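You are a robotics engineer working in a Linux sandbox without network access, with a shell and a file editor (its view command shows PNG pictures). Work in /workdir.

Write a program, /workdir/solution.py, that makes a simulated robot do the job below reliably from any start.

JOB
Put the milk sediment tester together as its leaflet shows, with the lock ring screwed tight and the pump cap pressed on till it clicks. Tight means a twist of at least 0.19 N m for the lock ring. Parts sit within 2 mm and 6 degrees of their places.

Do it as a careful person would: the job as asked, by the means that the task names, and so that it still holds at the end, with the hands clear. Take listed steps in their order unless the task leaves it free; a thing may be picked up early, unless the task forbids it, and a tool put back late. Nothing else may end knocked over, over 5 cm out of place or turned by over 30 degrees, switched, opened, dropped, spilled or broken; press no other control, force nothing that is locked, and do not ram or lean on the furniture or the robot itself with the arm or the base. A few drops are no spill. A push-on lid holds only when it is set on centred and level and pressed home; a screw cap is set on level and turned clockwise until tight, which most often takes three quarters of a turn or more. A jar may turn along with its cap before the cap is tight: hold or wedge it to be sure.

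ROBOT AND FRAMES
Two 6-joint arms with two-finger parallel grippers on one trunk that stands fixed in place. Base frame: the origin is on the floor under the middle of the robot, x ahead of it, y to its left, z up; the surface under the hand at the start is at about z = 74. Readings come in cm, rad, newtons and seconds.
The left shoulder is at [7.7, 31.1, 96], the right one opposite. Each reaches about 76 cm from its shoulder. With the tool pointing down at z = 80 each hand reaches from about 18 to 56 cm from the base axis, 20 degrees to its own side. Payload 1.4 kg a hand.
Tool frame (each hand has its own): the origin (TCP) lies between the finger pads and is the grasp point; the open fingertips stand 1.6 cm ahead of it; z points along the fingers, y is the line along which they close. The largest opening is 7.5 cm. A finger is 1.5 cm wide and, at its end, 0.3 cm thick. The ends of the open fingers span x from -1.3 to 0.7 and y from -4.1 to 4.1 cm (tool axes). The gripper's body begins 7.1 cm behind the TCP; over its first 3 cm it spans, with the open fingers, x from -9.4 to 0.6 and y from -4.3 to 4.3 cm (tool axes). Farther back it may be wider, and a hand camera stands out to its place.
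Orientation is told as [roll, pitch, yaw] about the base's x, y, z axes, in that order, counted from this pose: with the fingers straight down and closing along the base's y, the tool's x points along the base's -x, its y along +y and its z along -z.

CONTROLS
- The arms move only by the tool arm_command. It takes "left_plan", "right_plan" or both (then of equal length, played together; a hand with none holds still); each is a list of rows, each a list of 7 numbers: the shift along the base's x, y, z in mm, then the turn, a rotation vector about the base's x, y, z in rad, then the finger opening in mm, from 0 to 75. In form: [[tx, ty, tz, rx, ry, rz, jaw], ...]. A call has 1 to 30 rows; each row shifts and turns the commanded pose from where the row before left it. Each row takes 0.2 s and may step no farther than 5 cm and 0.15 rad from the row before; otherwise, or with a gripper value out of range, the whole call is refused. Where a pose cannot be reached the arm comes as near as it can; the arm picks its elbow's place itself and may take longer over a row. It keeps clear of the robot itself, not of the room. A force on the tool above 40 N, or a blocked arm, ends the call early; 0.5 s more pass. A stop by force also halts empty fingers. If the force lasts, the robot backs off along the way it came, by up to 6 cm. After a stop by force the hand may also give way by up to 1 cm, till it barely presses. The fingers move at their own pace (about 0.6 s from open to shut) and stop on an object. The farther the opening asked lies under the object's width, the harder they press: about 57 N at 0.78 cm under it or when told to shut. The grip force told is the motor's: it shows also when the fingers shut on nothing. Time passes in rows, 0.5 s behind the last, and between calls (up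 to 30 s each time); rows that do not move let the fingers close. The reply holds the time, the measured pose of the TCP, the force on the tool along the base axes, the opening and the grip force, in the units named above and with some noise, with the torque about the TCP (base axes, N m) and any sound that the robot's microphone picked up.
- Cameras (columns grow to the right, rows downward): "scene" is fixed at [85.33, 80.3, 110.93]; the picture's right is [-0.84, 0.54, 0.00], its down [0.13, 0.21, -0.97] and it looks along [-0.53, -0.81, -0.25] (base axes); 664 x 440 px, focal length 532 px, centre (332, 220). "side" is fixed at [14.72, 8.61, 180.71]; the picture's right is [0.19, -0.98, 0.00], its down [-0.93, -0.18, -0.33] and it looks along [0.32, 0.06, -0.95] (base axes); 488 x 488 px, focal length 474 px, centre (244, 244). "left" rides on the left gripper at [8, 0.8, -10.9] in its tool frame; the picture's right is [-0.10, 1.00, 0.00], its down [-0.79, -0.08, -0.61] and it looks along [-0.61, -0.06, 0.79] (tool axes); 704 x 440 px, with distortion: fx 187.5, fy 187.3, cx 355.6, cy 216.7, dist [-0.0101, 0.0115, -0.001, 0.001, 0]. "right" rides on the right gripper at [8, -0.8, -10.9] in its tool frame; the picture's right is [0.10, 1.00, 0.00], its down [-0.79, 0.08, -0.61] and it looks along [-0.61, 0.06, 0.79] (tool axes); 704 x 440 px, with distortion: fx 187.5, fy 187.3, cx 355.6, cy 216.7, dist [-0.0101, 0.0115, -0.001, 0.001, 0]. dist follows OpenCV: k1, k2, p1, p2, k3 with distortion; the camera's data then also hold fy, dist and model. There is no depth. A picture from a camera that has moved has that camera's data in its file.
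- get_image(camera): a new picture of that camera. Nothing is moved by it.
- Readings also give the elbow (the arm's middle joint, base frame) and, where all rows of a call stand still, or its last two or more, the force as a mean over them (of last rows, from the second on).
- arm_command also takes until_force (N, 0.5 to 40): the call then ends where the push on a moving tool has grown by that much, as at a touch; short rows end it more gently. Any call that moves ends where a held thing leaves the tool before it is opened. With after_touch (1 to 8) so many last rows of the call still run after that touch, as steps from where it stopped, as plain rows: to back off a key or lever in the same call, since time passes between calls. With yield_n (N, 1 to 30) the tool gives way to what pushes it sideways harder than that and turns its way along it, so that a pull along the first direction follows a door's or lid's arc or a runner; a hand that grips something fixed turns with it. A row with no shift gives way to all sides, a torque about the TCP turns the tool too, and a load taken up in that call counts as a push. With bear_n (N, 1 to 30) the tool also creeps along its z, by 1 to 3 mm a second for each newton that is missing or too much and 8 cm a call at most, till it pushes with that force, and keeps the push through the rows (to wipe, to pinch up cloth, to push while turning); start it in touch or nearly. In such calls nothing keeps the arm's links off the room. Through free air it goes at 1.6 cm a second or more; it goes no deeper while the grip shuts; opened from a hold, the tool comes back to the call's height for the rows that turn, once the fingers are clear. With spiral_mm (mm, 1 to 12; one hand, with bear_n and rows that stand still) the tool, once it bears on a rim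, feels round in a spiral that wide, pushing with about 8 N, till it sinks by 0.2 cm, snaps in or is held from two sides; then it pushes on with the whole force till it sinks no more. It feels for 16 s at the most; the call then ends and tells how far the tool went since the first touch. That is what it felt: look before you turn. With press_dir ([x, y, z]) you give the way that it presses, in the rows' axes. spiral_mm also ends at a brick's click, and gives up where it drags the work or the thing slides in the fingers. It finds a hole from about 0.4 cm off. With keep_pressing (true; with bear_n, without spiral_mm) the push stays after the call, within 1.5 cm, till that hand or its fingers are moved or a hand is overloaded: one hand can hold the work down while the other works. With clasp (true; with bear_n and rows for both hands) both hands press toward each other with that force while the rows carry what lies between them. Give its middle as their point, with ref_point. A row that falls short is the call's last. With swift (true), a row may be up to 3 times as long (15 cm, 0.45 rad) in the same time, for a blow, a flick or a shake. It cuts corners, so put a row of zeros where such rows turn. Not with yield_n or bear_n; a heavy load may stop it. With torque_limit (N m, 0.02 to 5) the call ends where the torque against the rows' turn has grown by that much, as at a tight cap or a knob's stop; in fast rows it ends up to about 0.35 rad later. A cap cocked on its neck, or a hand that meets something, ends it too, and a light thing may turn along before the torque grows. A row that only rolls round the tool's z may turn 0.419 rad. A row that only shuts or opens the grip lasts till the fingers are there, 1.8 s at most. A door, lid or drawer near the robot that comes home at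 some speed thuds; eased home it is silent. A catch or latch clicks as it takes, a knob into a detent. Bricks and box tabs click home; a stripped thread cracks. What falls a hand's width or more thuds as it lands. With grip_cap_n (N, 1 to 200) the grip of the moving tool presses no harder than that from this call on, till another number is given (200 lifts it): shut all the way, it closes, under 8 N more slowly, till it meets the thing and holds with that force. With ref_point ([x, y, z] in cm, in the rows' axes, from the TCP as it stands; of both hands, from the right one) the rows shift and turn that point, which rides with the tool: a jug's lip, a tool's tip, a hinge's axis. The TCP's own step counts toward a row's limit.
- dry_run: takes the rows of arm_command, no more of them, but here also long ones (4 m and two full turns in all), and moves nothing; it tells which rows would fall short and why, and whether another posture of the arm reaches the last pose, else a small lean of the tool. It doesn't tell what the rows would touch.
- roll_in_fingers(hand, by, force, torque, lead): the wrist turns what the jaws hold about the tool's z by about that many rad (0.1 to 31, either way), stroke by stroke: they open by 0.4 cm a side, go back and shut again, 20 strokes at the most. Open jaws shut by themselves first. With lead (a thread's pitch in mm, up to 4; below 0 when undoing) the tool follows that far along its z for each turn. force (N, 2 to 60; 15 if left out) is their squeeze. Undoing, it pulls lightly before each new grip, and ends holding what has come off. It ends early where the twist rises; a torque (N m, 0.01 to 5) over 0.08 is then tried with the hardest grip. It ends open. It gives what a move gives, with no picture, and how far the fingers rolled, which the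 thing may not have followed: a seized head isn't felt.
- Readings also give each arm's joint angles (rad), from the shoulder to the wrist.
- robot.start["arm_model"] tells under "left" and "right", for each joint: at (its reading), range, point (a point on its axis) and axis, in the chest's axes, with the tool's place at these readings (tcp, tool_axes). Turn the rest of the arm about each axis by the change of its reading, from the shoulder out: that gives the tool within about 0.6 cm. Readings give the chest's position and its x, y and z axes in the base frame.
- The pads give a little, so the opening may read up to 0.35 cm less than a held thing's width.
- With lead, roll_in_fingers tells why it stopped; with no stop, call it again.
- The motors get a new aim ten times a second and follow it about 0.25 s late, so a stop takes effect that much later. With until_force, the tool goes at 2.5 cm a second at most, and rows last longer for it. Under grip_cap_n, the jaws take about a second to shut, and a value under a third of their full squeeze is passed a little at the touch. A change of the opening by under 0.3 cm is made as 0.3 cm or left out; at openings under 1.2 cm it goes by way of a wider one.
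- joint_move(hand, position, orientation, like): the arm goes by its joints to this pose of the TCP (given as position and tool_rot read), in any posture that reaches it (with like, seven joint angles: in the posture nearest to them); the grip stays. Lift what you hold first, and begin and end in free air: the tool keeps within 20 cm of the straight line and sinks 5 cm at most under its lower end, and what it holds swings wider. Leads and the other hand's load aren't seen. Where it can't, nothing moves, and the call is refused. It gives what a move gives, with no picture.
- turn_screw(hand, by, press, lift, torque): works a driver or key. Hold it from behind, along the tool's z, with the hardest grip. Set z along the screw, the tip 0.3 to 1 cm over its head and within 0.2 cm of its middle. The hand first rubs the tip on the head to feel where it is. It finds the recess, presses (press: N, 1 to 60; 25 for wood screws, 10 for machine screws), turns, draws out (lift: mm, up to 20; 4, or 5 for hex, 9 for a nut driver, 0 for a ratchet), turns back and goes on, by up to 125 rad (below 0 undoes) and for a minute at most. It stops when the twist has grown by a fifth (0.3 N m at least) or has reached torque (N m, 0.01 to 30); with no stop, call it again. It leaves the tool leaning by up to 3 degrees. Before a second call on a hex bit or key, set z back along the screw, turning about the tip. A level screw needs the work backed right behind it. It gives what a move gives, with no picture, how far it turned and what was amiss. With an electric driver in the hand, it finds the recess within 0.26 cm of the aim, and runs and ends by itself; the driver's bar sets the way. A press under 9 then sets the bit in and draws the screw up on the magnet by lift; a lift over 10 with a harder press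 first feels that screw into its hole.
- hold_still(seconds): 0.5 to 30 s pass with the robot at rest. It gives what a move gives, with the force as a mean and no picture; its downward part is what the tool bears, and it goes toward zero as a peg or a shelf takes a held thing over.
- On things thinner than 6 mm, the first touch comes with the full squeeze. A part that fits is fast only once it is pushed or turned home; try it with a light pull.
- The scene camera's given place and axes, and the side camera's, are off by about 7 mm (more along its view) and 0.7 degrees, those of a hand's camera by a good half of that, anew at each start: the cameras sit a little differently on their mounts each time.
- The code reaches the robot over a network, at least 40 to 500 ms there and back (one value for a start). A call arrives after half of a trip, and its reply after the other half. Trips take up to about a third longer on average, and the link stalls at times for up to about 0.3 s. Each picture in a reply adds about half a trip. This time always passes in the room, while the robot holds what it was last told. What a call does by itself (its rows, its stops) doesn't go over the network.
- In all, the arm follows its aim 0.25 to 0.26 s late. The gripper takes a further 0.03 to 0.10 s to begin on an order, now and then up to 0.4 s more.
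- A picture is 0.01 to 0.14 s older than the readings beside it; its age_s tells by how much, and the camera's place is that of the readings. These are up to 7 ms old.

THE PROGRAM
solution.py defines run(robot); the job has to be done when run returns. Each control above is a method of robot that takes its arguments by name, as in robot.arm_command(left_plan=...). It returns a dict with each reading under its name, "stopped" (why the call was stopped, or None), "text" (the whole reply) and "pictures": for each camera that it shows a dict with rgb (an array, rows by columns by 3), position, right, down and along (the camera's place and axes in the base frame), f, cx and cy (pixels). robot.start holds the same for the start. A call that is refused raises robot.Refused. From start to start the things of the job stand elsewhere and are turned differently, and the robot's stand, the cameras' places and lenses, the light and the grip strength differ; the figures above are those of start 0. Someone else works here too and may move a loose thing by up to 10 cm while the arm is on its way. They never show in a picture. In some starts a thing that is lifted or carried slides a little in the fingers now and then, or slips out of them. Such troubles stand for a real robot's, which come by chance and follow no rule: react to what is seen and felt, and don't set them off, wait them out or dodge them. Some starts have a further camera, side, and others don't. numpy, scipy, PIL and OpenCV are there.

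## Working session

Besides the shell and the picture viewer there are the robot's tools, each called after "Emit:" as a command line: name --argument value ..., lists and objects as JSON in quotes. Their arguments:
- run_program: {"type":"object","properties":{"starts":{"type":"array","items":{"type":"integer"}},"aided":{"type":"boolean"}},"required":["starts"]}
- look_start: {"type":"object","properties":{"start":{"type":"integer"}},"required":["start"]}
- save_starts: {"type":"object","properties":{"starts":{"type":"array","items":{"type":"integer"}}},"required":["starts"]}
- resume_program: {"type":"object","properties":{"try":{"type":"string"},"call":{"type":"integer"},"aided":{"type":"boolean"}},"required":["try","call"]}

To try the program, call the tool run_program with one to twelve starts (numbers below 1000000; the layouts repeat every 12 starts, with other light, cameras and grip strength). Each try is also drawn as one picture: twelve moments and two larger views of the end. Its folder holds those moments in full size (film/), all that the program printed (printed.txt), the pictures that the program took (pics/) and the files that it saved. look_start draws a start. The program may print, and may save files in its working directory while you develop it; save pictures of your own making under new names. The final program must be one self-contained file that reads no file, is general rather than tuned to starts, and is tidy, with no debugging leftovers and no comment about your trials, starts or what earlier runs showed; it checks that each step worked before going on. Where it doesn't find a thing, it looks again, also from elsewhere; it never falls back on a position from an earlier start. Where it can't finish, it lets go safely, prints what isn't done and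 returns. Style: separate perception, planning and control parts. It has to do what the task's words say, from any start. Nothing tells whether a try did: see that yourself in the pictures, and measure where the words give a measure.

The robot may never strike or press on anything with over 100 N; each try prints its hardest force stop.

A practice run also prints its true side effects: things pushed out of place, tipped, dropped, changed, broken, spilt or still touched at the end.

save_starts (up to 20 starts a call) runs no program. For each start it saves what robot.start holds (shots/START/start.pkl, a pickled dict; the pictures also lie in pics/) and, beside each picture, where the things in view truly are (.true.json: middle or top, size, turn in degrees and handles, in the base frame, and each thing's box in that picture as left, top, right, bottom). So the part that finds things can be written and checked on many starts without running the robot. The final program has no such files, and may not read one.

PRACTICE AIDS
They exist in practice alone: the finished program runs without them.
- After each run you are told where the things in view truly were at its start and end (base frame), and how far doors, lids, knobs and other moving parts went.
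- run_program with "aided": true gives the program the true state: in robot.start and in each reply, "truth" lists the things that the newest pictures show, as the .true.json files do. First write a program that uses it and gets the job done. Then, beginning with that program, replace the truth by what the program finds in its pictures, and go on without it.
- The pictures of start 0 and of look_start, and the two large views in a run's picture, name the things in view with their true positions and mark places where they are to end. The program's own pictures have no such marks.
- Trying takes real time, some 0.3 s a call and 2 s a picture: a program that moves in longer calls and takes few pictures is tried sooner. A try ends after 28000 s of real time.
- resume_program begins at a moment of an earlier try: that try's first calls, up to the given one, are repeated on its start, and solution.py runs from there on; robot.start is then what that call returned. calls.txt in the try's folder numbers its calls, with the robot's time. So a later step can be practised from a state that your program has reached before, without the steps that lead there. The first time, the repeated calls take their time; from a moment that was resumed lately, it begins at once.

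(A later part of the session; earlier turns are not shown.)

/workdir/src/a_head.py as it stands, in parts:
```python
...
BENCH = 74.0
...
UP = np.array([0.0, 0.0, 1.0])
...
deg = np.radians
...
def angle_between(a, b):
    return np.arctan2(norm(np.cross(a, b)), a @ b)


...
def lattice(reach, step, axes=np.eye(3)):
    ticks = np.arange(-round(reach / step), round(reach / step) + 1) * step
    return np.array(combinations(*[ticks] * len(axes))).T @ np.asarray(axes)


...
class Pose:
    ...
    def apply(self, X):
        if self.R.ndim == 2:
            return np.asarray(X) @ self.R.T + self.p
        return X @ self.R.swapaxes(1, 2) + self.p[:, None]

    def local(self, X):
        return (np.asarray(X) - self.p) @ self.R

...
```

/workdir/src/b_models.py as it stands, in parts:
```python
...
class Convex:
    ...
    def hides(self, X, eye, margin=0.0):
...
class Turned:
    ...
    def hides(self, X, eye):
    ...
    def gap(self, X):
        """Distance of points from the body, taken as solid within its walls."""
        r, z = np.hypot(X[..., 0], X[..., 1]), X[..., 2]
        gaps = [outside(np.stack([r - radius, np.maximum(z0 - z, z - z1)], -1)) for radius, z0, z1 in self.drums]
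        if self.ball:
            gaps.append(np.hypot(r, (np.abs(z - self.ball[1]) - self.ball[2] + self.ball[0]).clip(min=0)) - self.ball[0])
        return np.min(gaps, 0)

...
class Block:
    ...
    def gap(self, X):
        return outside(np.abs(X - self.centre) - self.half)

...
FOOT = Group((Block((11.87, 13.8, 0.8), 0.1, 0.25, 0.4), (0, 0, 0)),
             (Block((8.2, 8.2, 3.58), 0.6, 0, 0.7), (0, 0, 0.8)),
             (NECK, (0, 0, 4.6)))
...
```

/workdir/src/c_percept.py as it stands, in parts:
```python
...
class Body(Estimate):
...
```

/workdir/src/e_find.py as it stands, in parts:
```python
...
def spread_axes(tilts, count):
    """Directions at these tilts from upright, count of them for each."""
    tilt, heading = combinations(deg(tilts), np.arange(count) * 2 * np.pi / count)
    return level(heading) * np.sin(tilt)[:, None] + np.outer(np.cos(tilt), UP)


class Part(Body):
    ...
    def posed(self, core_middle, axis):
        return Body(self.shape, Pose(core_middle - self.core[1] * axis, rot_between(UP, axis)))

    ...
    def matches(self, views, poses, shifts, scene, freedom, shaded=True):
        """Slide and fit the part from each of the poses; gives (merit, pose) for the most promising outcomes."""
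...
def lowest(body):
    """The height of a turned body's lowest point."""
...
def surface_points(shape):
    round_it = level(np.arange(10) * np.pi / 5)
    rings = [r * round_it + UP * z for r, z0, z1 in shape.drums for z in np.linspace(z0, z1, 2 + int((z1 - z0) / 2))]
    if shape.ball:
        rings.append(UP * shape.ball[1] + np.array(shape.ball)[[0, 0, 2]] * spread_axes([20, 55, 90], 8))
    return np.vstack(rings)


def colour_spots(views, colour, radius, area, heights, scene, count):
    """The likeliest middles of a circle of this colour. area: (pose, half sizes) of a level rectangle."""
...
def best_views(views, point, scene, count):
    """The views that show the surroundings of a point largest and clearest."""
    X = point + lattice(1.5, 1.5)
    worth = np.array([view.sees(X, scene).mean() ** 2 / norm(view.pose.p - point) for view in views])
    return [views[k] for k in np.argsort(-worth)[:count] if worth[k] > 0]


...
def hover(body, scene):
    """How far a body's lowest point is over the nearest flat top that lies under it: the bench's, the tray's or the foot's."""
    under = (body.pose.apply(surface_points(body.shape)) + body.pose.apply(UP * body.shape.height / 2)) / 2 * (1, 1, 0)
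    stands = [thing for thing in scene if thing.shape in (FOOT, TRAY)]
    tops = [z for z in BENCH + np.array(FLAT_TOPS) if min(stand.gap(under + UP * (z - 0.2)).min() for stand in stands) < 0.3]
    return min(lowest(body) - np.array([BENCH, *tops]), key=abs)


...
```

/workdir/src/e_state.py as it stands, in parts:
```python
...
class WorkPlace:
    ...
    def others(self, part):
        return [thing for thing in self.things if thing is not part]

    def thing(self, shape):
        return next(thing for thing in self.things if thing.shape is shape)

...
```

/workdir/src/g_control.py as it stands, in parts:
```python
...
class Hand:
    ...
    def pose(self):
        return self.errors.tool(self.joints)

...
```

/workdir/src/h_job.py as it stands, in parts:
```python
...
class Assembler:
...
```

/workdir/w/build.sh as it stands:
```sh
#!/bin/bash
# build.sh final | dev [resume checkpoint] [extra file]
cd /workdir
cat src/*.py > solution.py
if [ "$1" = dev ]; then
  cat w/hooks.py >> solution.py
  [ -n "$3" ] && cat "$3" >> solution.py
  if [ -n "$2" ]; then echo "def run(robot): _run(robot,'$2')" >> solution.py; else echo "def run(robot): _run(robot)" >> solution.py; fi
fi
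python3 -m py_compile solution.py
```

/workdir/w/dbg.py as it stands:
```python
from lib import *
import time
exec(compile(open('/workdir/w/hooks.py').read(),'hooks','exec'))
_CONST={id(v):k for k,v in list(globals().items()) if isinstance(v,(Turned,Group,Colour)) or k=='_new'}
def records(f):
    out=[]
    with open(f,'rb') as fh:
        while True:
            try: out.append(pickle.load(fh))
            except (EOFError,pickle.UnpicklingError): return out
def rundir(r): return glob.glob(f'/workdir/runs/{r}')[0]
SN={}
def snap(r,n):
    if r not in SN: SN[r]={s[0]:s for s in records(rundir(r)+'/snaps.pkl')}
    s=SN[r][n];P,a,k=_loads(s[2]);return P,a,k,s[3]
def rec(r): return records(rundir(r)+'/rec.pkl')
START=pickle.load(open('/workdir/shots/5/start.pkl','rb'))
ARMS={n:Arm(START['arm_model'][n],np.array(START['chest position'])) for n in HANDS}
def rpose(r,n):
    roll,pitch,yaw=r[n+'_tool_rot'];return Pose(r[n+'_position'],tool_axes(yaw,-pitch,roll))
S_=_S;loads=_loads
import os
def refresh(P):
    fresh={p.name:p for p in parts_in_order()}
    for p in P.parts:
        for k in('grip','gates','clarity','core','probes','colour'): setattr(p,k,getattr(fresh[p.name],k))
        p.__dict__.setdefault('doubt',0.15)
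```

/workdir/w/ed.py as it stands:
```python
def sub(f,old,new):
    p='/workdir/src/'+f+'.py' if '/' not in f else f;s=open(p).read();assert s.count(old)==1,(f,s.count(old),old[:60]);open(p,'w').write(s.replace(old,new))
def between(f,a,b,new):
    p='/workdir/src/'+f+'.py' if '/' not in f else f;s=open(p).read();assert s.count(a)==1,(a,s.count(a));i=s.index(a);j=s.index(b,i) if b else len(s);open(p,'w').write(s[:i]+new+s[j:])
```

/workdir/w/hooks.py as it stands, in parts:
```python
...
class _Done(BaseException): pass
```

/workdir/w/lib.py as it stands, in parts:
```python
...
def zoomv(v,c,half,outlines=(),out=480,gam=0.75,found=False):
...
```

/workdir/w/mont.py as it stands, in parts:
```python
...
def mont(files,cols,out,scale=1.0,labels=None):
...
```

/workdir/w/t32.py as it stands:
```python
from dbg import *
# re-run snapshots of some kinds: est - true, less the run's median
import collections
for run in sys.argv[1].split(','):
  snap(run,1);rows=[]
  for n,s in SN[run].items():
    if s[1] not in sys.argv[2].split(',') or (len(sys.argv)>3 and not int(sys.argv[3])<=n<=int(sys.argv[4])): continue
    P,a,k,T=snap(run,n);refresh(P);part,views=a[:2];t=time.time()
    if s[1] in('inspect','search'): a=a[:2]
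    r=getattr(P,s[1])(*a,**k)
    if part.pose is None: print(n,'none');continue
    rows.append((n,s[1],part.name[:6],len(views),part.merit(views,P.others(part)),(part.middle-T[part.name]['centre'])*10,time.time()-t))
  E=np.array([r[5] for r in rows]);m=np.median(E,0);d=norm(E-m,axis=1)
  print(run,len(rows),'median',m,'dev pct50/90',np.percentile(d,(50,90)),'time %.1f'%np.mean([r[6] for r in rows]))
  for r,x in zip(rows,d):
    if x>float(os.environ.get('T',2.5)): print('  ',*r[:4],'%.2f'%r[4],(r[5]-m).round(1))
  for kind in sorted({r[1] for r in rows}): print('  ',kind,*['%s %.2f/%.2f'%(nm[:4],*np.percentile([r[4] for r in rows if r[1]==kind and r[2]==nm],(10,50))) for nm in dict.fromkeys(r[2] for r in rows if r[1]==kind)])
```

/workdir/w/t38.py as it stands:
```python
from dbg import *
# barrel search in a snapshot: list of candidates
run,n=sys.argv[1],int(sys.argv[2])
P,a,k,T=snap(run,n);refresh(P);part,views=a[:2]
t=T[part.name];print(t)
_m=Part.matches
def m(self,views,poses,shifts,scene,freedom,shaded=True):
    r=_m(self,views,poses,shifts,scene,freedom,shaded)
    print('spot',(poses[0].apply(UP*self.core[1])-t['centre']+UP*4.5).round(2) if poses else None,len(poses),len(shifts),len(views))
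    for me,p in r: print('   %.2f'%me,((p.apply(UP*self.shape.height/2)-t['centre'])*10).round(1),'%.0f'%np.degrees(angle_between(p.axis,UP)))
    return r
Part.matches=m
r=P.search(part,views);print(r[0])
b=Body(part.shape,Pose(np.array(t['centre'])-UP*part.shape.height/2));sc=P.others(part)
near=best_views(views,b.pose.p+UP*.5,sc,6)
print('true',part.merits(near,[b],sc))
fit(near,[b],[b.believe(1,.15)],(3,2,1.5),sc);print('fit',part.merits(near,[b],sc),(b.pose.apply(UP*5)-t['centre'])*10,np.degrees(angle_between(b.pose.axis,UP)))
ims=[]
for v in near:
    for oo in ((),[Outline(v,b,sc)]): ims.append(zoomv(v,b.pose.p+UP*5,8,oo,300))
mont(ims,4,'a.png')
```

View /workdir/w/a.png

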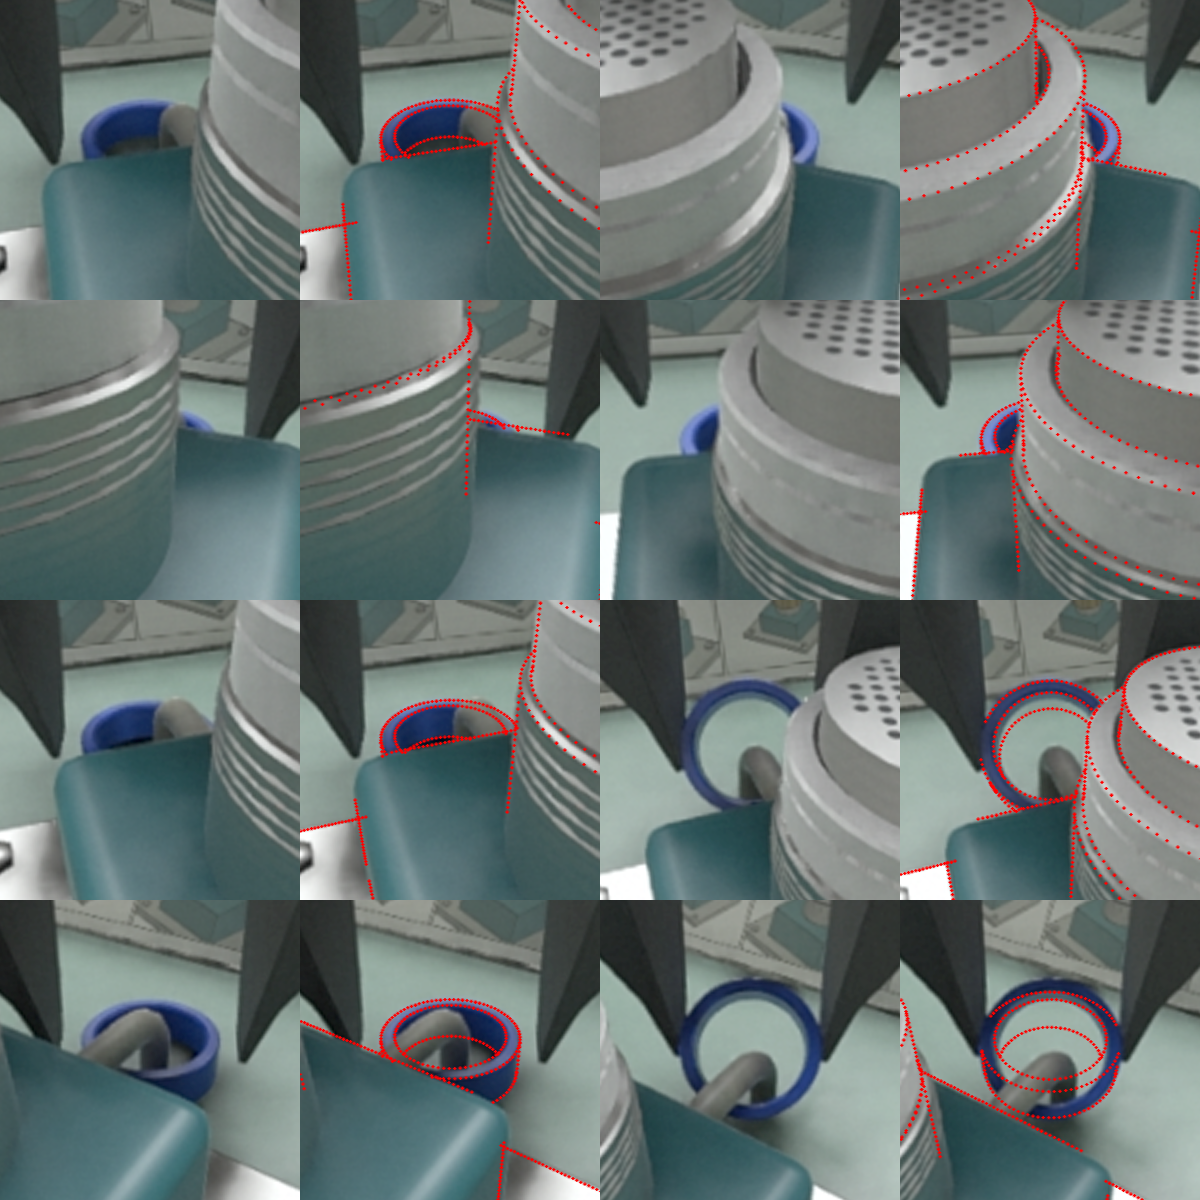

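```bash
cd /workdir/w; export OMP_NUM_THREADS=1 OPENBLAS_NUM_THREADS=1; python3 t38.py 032_start2 7 | cut -c1-150; cp a.png b.png; cat > t39.py <<'E'
from dbg import *
run,n=sys.argv[1],int(sys.argv[2])
P,a,k,T=snap(run,n);refresh(P);part,views=a[:2]
t=T[part.name];print(t);c=np.array(t['centre']);sc=P.others(part)
near=best_views(views,c,sc,8)
mont([zoomv(v,c,4,[],300) for v in near],4,'a.png')
E
python3 t39.py 032_start2 8
```

```text
{'name': 'tester barrel', 'centre': [40.0, -34.9, 79.0], 'size': [4.5, 4.5, 10.0], 'yaw': -14.0, 'tilt': 0, 'foot_top_z': [74.0, 84.0]}
spot [-0.77 54.99  2.  ] 1 343 6
   0.24 [ -5.1 552.8  15. ] 1
   0.30 [ -6.3 550.6  15.3] 2
   0.03 [ -1.6 549.7  10.2] 1
spot [ 0.43 56.79  0.  ] 1 784 6
   0.11 [ -5.6 556.4 -11.3] 0
   0.03 [  0.6 556.5   7. ] 1
   0.05 [  1.3 557.4 -10.4] 2
spot [26.57  6.41  2.  ] 1 343 6
   0.33 [277.2  75.5   9.1] 5
   0.28 [278.2  67.9   9.3] 4
   0.41 [278.7  75.4  29.9] 2
spot [26.26 18.11  2.  ] 1 343 6
   0.22 [251.5 170.3  23.5] 0
   0.10 [251.9 170.9  13.5] 3
   0.17 [256.5 187.9  19.2] 1
spot [26.27 10.61  2.  ] 1 343 6
   0.20 [250.8  95.8  26.6] 2
   0.15 [258.9  96.   23.3] 1
   0.07 [253.   95.6  12.1] 1
spot [24.14 40.91  2.  ] 1 343 6
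   0.19 [249.9 401.4  16.3] 2
   0.18 [241.9 406.3  20.4] 2
   0.17 [251.  398.   32.2] 1
spot [26.57  4.01  2.  ] 1 343 6
   0.13 [254.3  46.6  23.4] 1
   0.06 [257.1  46.8   9.1] 1
   0.12 [256.2  43.8  21.4] 2
spot [-0.73  0.69  2.  ] 1 343 6
   0.61 [ 0.2  2.2 14. ] 0
   0.68 [-5.8  2.7  7.7] 0
   0.57 [-10.7   3.3  16.6] 0
spot [-0.77 54.99  2.  ] 74 343 6
   0.28 [ 12.9 552.6 -71.2] 155
   0.46 [ -4.9 552.8 -73.2] 179
   0.17 [ 14.4 552.7 -74.6] 155
   0.19 [  5.3 569.2 -72.9] 154
spot [ 0.43 56.79  0.  ] 74 343 6
   0.21 [-15.7 547.6 -14.7] 26
   0.16 [-14.  557.4 -15. ] 26
   0.22 [-14.8 544.6  -8.4] 25
   0.16 [-17.8 556.9  -7.7] 25
spot [26.57  6.41  2.  ] 74 343 6
   0.63 [293.9  69.4  23. ] 17
   0.76 [285.2  74.9  23.7] 29
   0.60 [313.3  60.5   0.8] 59
   0.75 [307.   66.1   5. ] 57
0.7608099133737147
true [np.float64(0.9357062438984268)]
fit [np.float64(0.981932401628238)] [-0.2   1.73 -0.18] 0.15657631330011046
{'name': 'sieve disc', 'centre': [51.7, 9.2, 76.4], 'size': [3.5, 3.5, 1.0], 'yaw': -86.0, 'tilt': 49, 'foot_top_z': [74.5, 78.2]}
```

View /workdir/w/b.png

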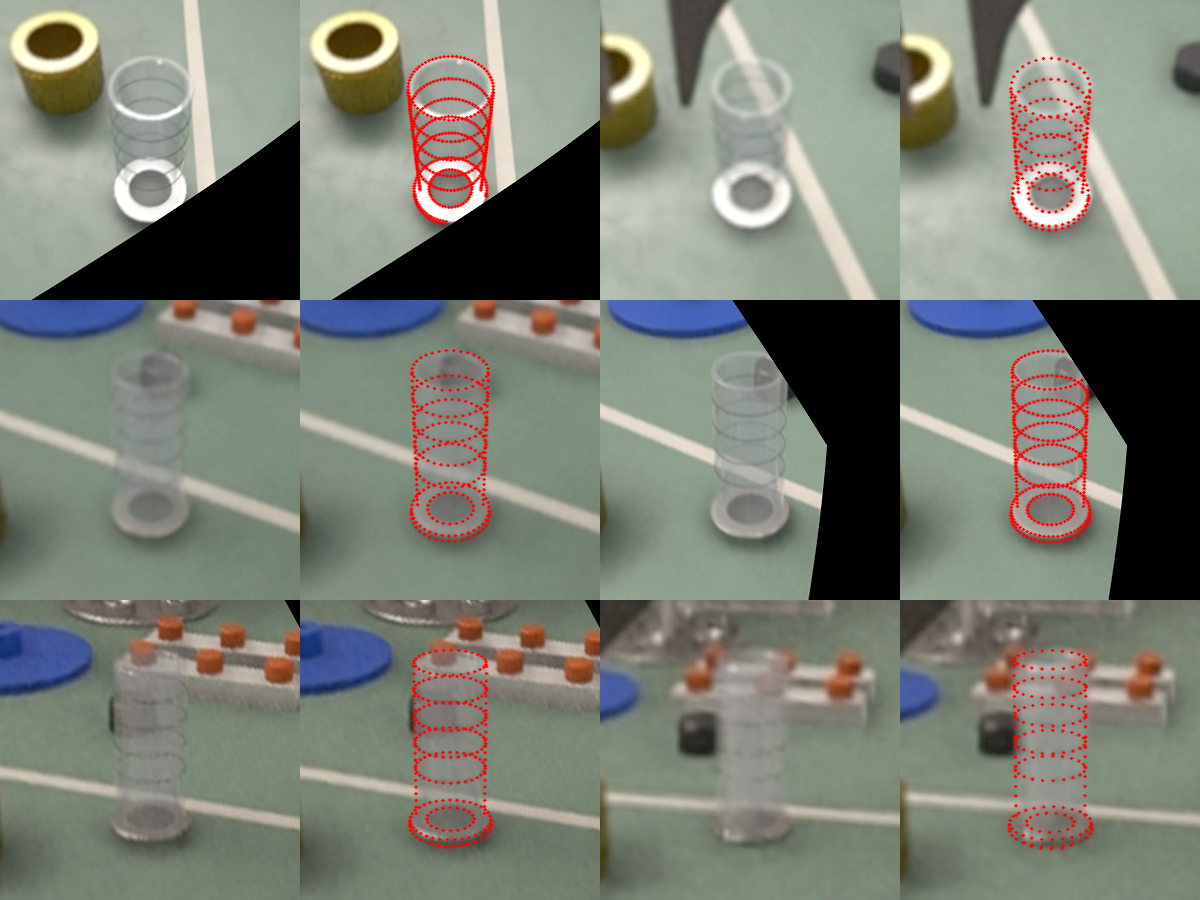

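View /workdir/w/a.png

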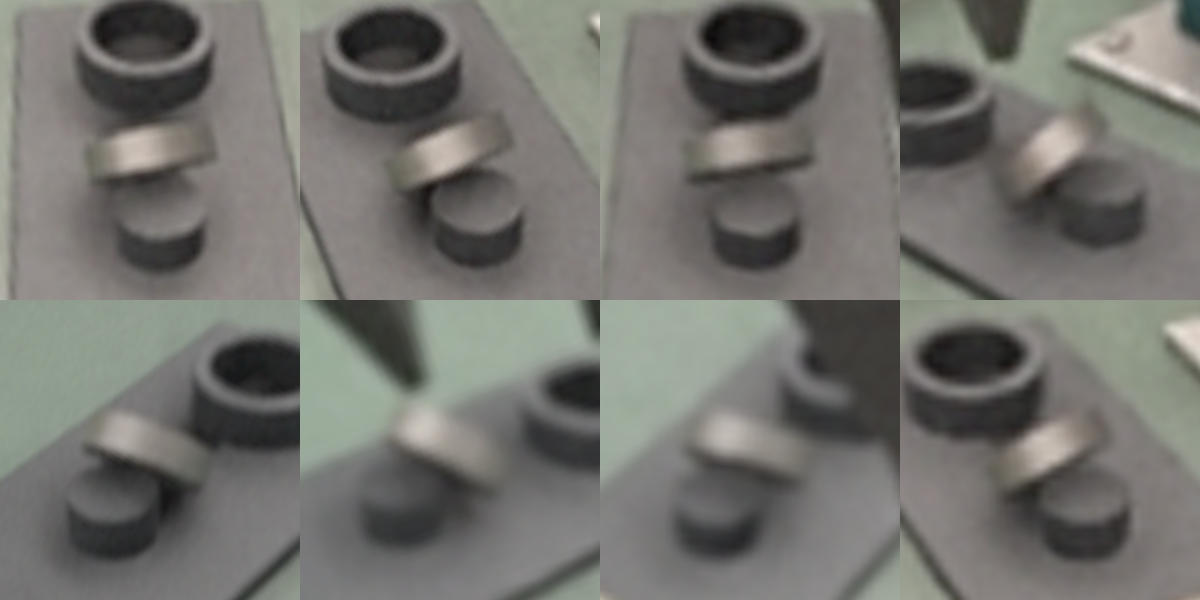

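```bash
cd /workdir/w; export OMP_NUM_THREADS=1 OPENBLAS_NUM_THREADS=1; cat > e1.py <<'E'
from ed import *
between('e_find','def find_part(',None,'''def plausibility(part, pose, scene):
    """1 for a pose in which the part can be at rest, less for one without support, 0 for one inside something."""
    body, mates = Body(part.shape, pose), [gate.mate for gate in part.gates if gate.mate is not FOOT]
    middle, probes = pose.apply(UP * part.shape.height / 2), pose.apply(part.probes)
    inside = [thing.hides(probes, middle + 50 * UP).mean() > 0.6 if thing.shape in mates else thing.gap(middle) < 0 for thing in scene]
    if any(inside) or lowest(body) < BENCH - 0.5:
        return 0
    tilt = angle_between(pose.axis, UP)
    stable = min(tilt, np.pi - tilt, abs(tilt - np.pi / 2)) < deg(8)
    leaning = min(thing.gap(pose.apply(surface_points(part.shape))).min() for thing in scene) < 0.4
    return 1 if leaning else 1 - 0.5 * min(abs(hover(body, scene)), 0.5) if stable else 0.7


def find_part(part, views, area, scene, hints=(), heights=()):
    """Search the area for the part: on the bench in its usual attitude, and then anywhere in any. Gives (merit, pose)."""
    anyhow = np.vstack([UP, spread_axes([25], 6), spread_axes([48, 68, 90], 12)])
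    if not part.symmetric:
        anyhow = np.vstack([anyhow, -anyhow[:-12]])
    usual = BENCH - lowest(part.posed(np.zeros(3), part.usual_axes[0]))
    spots = colour_spots(views, part.colour, part.core[0], area, [usual, *BENCH + np.array([2.5, *heights])], scene, 10)
    all_round, flat = lattice(1.05, 0.35), lattice(1.8, 0.15, np.eye(3)[:2])
    trials = [(spot, part.usual_axes, np.vstack([all_round, flat + UP * (usual - spot[2])])) for spot in spots]
    trials += [(spot, anyhow, all_round) for spot in (*hints, *spots[:3])]
    best = 0, None
    for spot, axes, shifts in trials:
        near = best_views(views, spot, scene, 6)
        found = part.matches(near, [part.posed(spot, axis).pose for axis in axes if near], shifts, scene, (1, 0.15), shaded=False)
        best = max([best, *((merit * plausibility(part, pose, scene), pose) for merit, pose in found)], key=first)
        if best[0] > 0.85:
            break
    return best
''')
E
python3 e1.py; python3 t38.py 032_start2 7 | tail -3; python3 t32.py 032_start2,032_start1,032_start6,031_start5 search
```

```text
0.9556800393951023
true [np.float64(0.9357062438984268)]
fit [np.float64(0.981932401628238)] [-0.2   1.73 -0.18] 0.15657631330011046
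8 none
23 none
25 none
26 none
27 none
032_start2 7 median [-0.18  1.05  0.3 ] dev pct50/90 [ 0.88 61.26] time 2.3
   24 search sieve  4 0.78 [  -3.7 -141.3   54.1]
   search filt 1.00/1.00 seal 1.01/1.01 lock 1.11/1.11 pump 1.10/1.10 drai 1.21/1.21 test 0.88/0.88 siev 0.78/0.78
8 none
9 none
032_start1 8 median [-0.4  -0.22 -0.09] dev pct50/90 [1.1  1.63] time 2.9
   search filt 0.93/0.97 seal 0.98/0.98 lock 1.16/1.16 pump 1.27/1.27 drai 1.00/1.00 test 0.89/0.89 siev 0.69/0.69
60 none
67 none
79 none
80 none
032_start6 16 median [ 0.64  0.98 -0.15] dev pct50/90 [0.68 1.68] time 2.2
   10 search drain  2 1.02 [-3.   1.   0.6]
   search filt 1.03/1.03 seal 0.81/0.90 lock 1.15/1.15 pump 1.19/1.19 drai 0.91/0.96 test 0.98/0.98 siev 1.03/1.03
031_start5 7 median [-0.71  0.32 -0.1 ] dev pct50/90 [0.76 1.02] time 2.0
   search filt 0.99/0.99 seal 1.04/1.04 lock 1.12/1.12 pump 1.10/1.10 drai 0.87/0.87 test 0.77/0.77 siev 1.03/1.03
```

```bash
cd /workdir; sed -n '/^def hover/,$p' src/e_find.py; ls runs | tail -5; grep -n "search sieve" runs/032_start1/log.txt | cut -c1-160; python3 -c "
import pickle,sys
sys.path.insert(0,'w')
from dbg import *
for r,n in (('032_start1',8),('032_start2',8)):
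    P,a,k,T=snap(r,n);print(T['sieve disc'],P.tray.pose.p,P.tray.pose.local(T['sieve disc']['centre']))
"
```

```text
def hover(body, scene):
    """How far a body's lowest point is over the nearest flat top that lies under it: the bench's, the tray's or the foot's."""
    under = (body.pose.apply(surface_points(body.shape)) + body.pose.apply(UP * body.shape.height / 2)) / 2 * (1, 1, 0)
    stands = [thing for thing in scene if thing.shape in (FOOT, TRAY)]
    tops = [z for z in BENCH + np.array(FLAT_TOPS) if min(stand.gap(under + UP * (z - 0.2)).min() for stand in stands) < 0.3]
    return min(lowest(body) - np.array([BENCH, *tops]), key=abs)


def plausibility(part, pose, scene):
    """1 for a pose in which the part can be at rest, less for one without support, 0 for one inside something."""
    body, mates = Body(part.shape, pose), [gate.mate for gate in part.gates if gate.mate is not FOOT]
    middle, probes = pose.apply(UP * part.shape.height / 2), pose.apply(part.probes)
    inside = [thing.hides(probes, middle + 50 * UP).mean() > 0.6 if thing.shape in mates else thing.gap(middle) < 0 for thing in scene]
    if any(inside) or lowest(body) < BENCH - 0.5:
        return 0
    tilt = angle_between(pose.axis, UP)
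    stable = min(tilt, np.pi - tilt, abs(tilt - np.pi / 2)) < deg(8)
    leaning = min(thing.gap(pose.apply(surface_points(part.shape))).min() for thing in scene) < 0.4
    return 1 if leaning else 1 - 0.5 * min(abs(hover(body, scene)), 0.5) if stable else 0.7


def find_part(part, views, area, scene, hints=(), heights=()):
    """Search the area for the part: on the bench in its usual attitude, and then anywhere in any. Gives (merit, pose)."""
    anyhow = np.vstack([UP, spread_axes([25], 6), spread_axes([48, 68, 90], 12)])
    if not part.symmetric:
        anyhow = np.vstack([anyhow, -anyhow[:-12]])
    usual = BENCH - lowest(part.posed(np.zeros(3), part.usual_axes[0]))
    spots = colour_spots(views, part.colour, part.core[0], area, [usual, *BENCH + np.array([2.5, *heights])], scene, 10)
    all_round, flat = lattice(1.05, 0.35), lattice(1.8, 0.15, np.eye(3)[:2])
    trials = [(spot, part.usual_axes, np.vstack([all_round, flat + UP * (usual - spot[2])])) for spot in spots]
    trials += [(spot, anyhow, all_round) for spot in (*hints, *spots[:3])]
    best = 0, None
    for spot, axes, shifts in trials:
        near = best_views(views, spot, scene, 6)
        found = part.matches(near, [part.posed(spot, axis).pose for axis in axes if near], shifts, scene, (1, 0.15), shaded=False)
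        best = max([best, *((merit * plausibility(part, pose, scene), pose) for merit, pose in found)], key=first)
        if best[0] > 0.85:
            break
    return best
031_start5
032_start1
032_start2
032_start4
032_start6
8:[46 71s] #8 search sieve disc 12 0.74 [47.86  3.64 75.68] 
10:[46 71s] #9 search sieve disc 12 0.74 [47.86  3.64 75.68] 
11:[54 118s] #10 search sieve disc 14 0.84 [47.73  3.61 75.59]  est-true [-1.2 -1.3 -0.8] tilt 31/31
{'name': 'sieve disc', 'centre': [47.6, 3.7, 76.1], 'size': [3.5, 3.5, 1.0], 'yaw': -89.0, 'tilt': 31, 'foot_top_z': [74.6, 77.5]} [49.95  3.95 74.03] [-2.36 -0.24  2.07]
{'name': 'sieve disc', 'centre': [51.7, 9.2, 76.4], 'size': [3.5, 3.5, 1.0], 'yaw': -86.0, 'tilt': 49, 'foot_top_z': [74.5, 78.2]} [49.97  9.08 74.04] [1.73 0.12 2.36]
```

```bash
cd /workdir; cat > w/x_survey.py <<'E'
def _stop(self): raise _Done()
Assembler.assemble=_stop
def _extra_hooks():
    global _both
    _both=_log
E
w/build.sh dev "" w/x_survey.py; df -h . | tail -1; du -sh runs
```

```text
/dev/vda        252G  6.0G   76G   8% /
3.3G	runs
```

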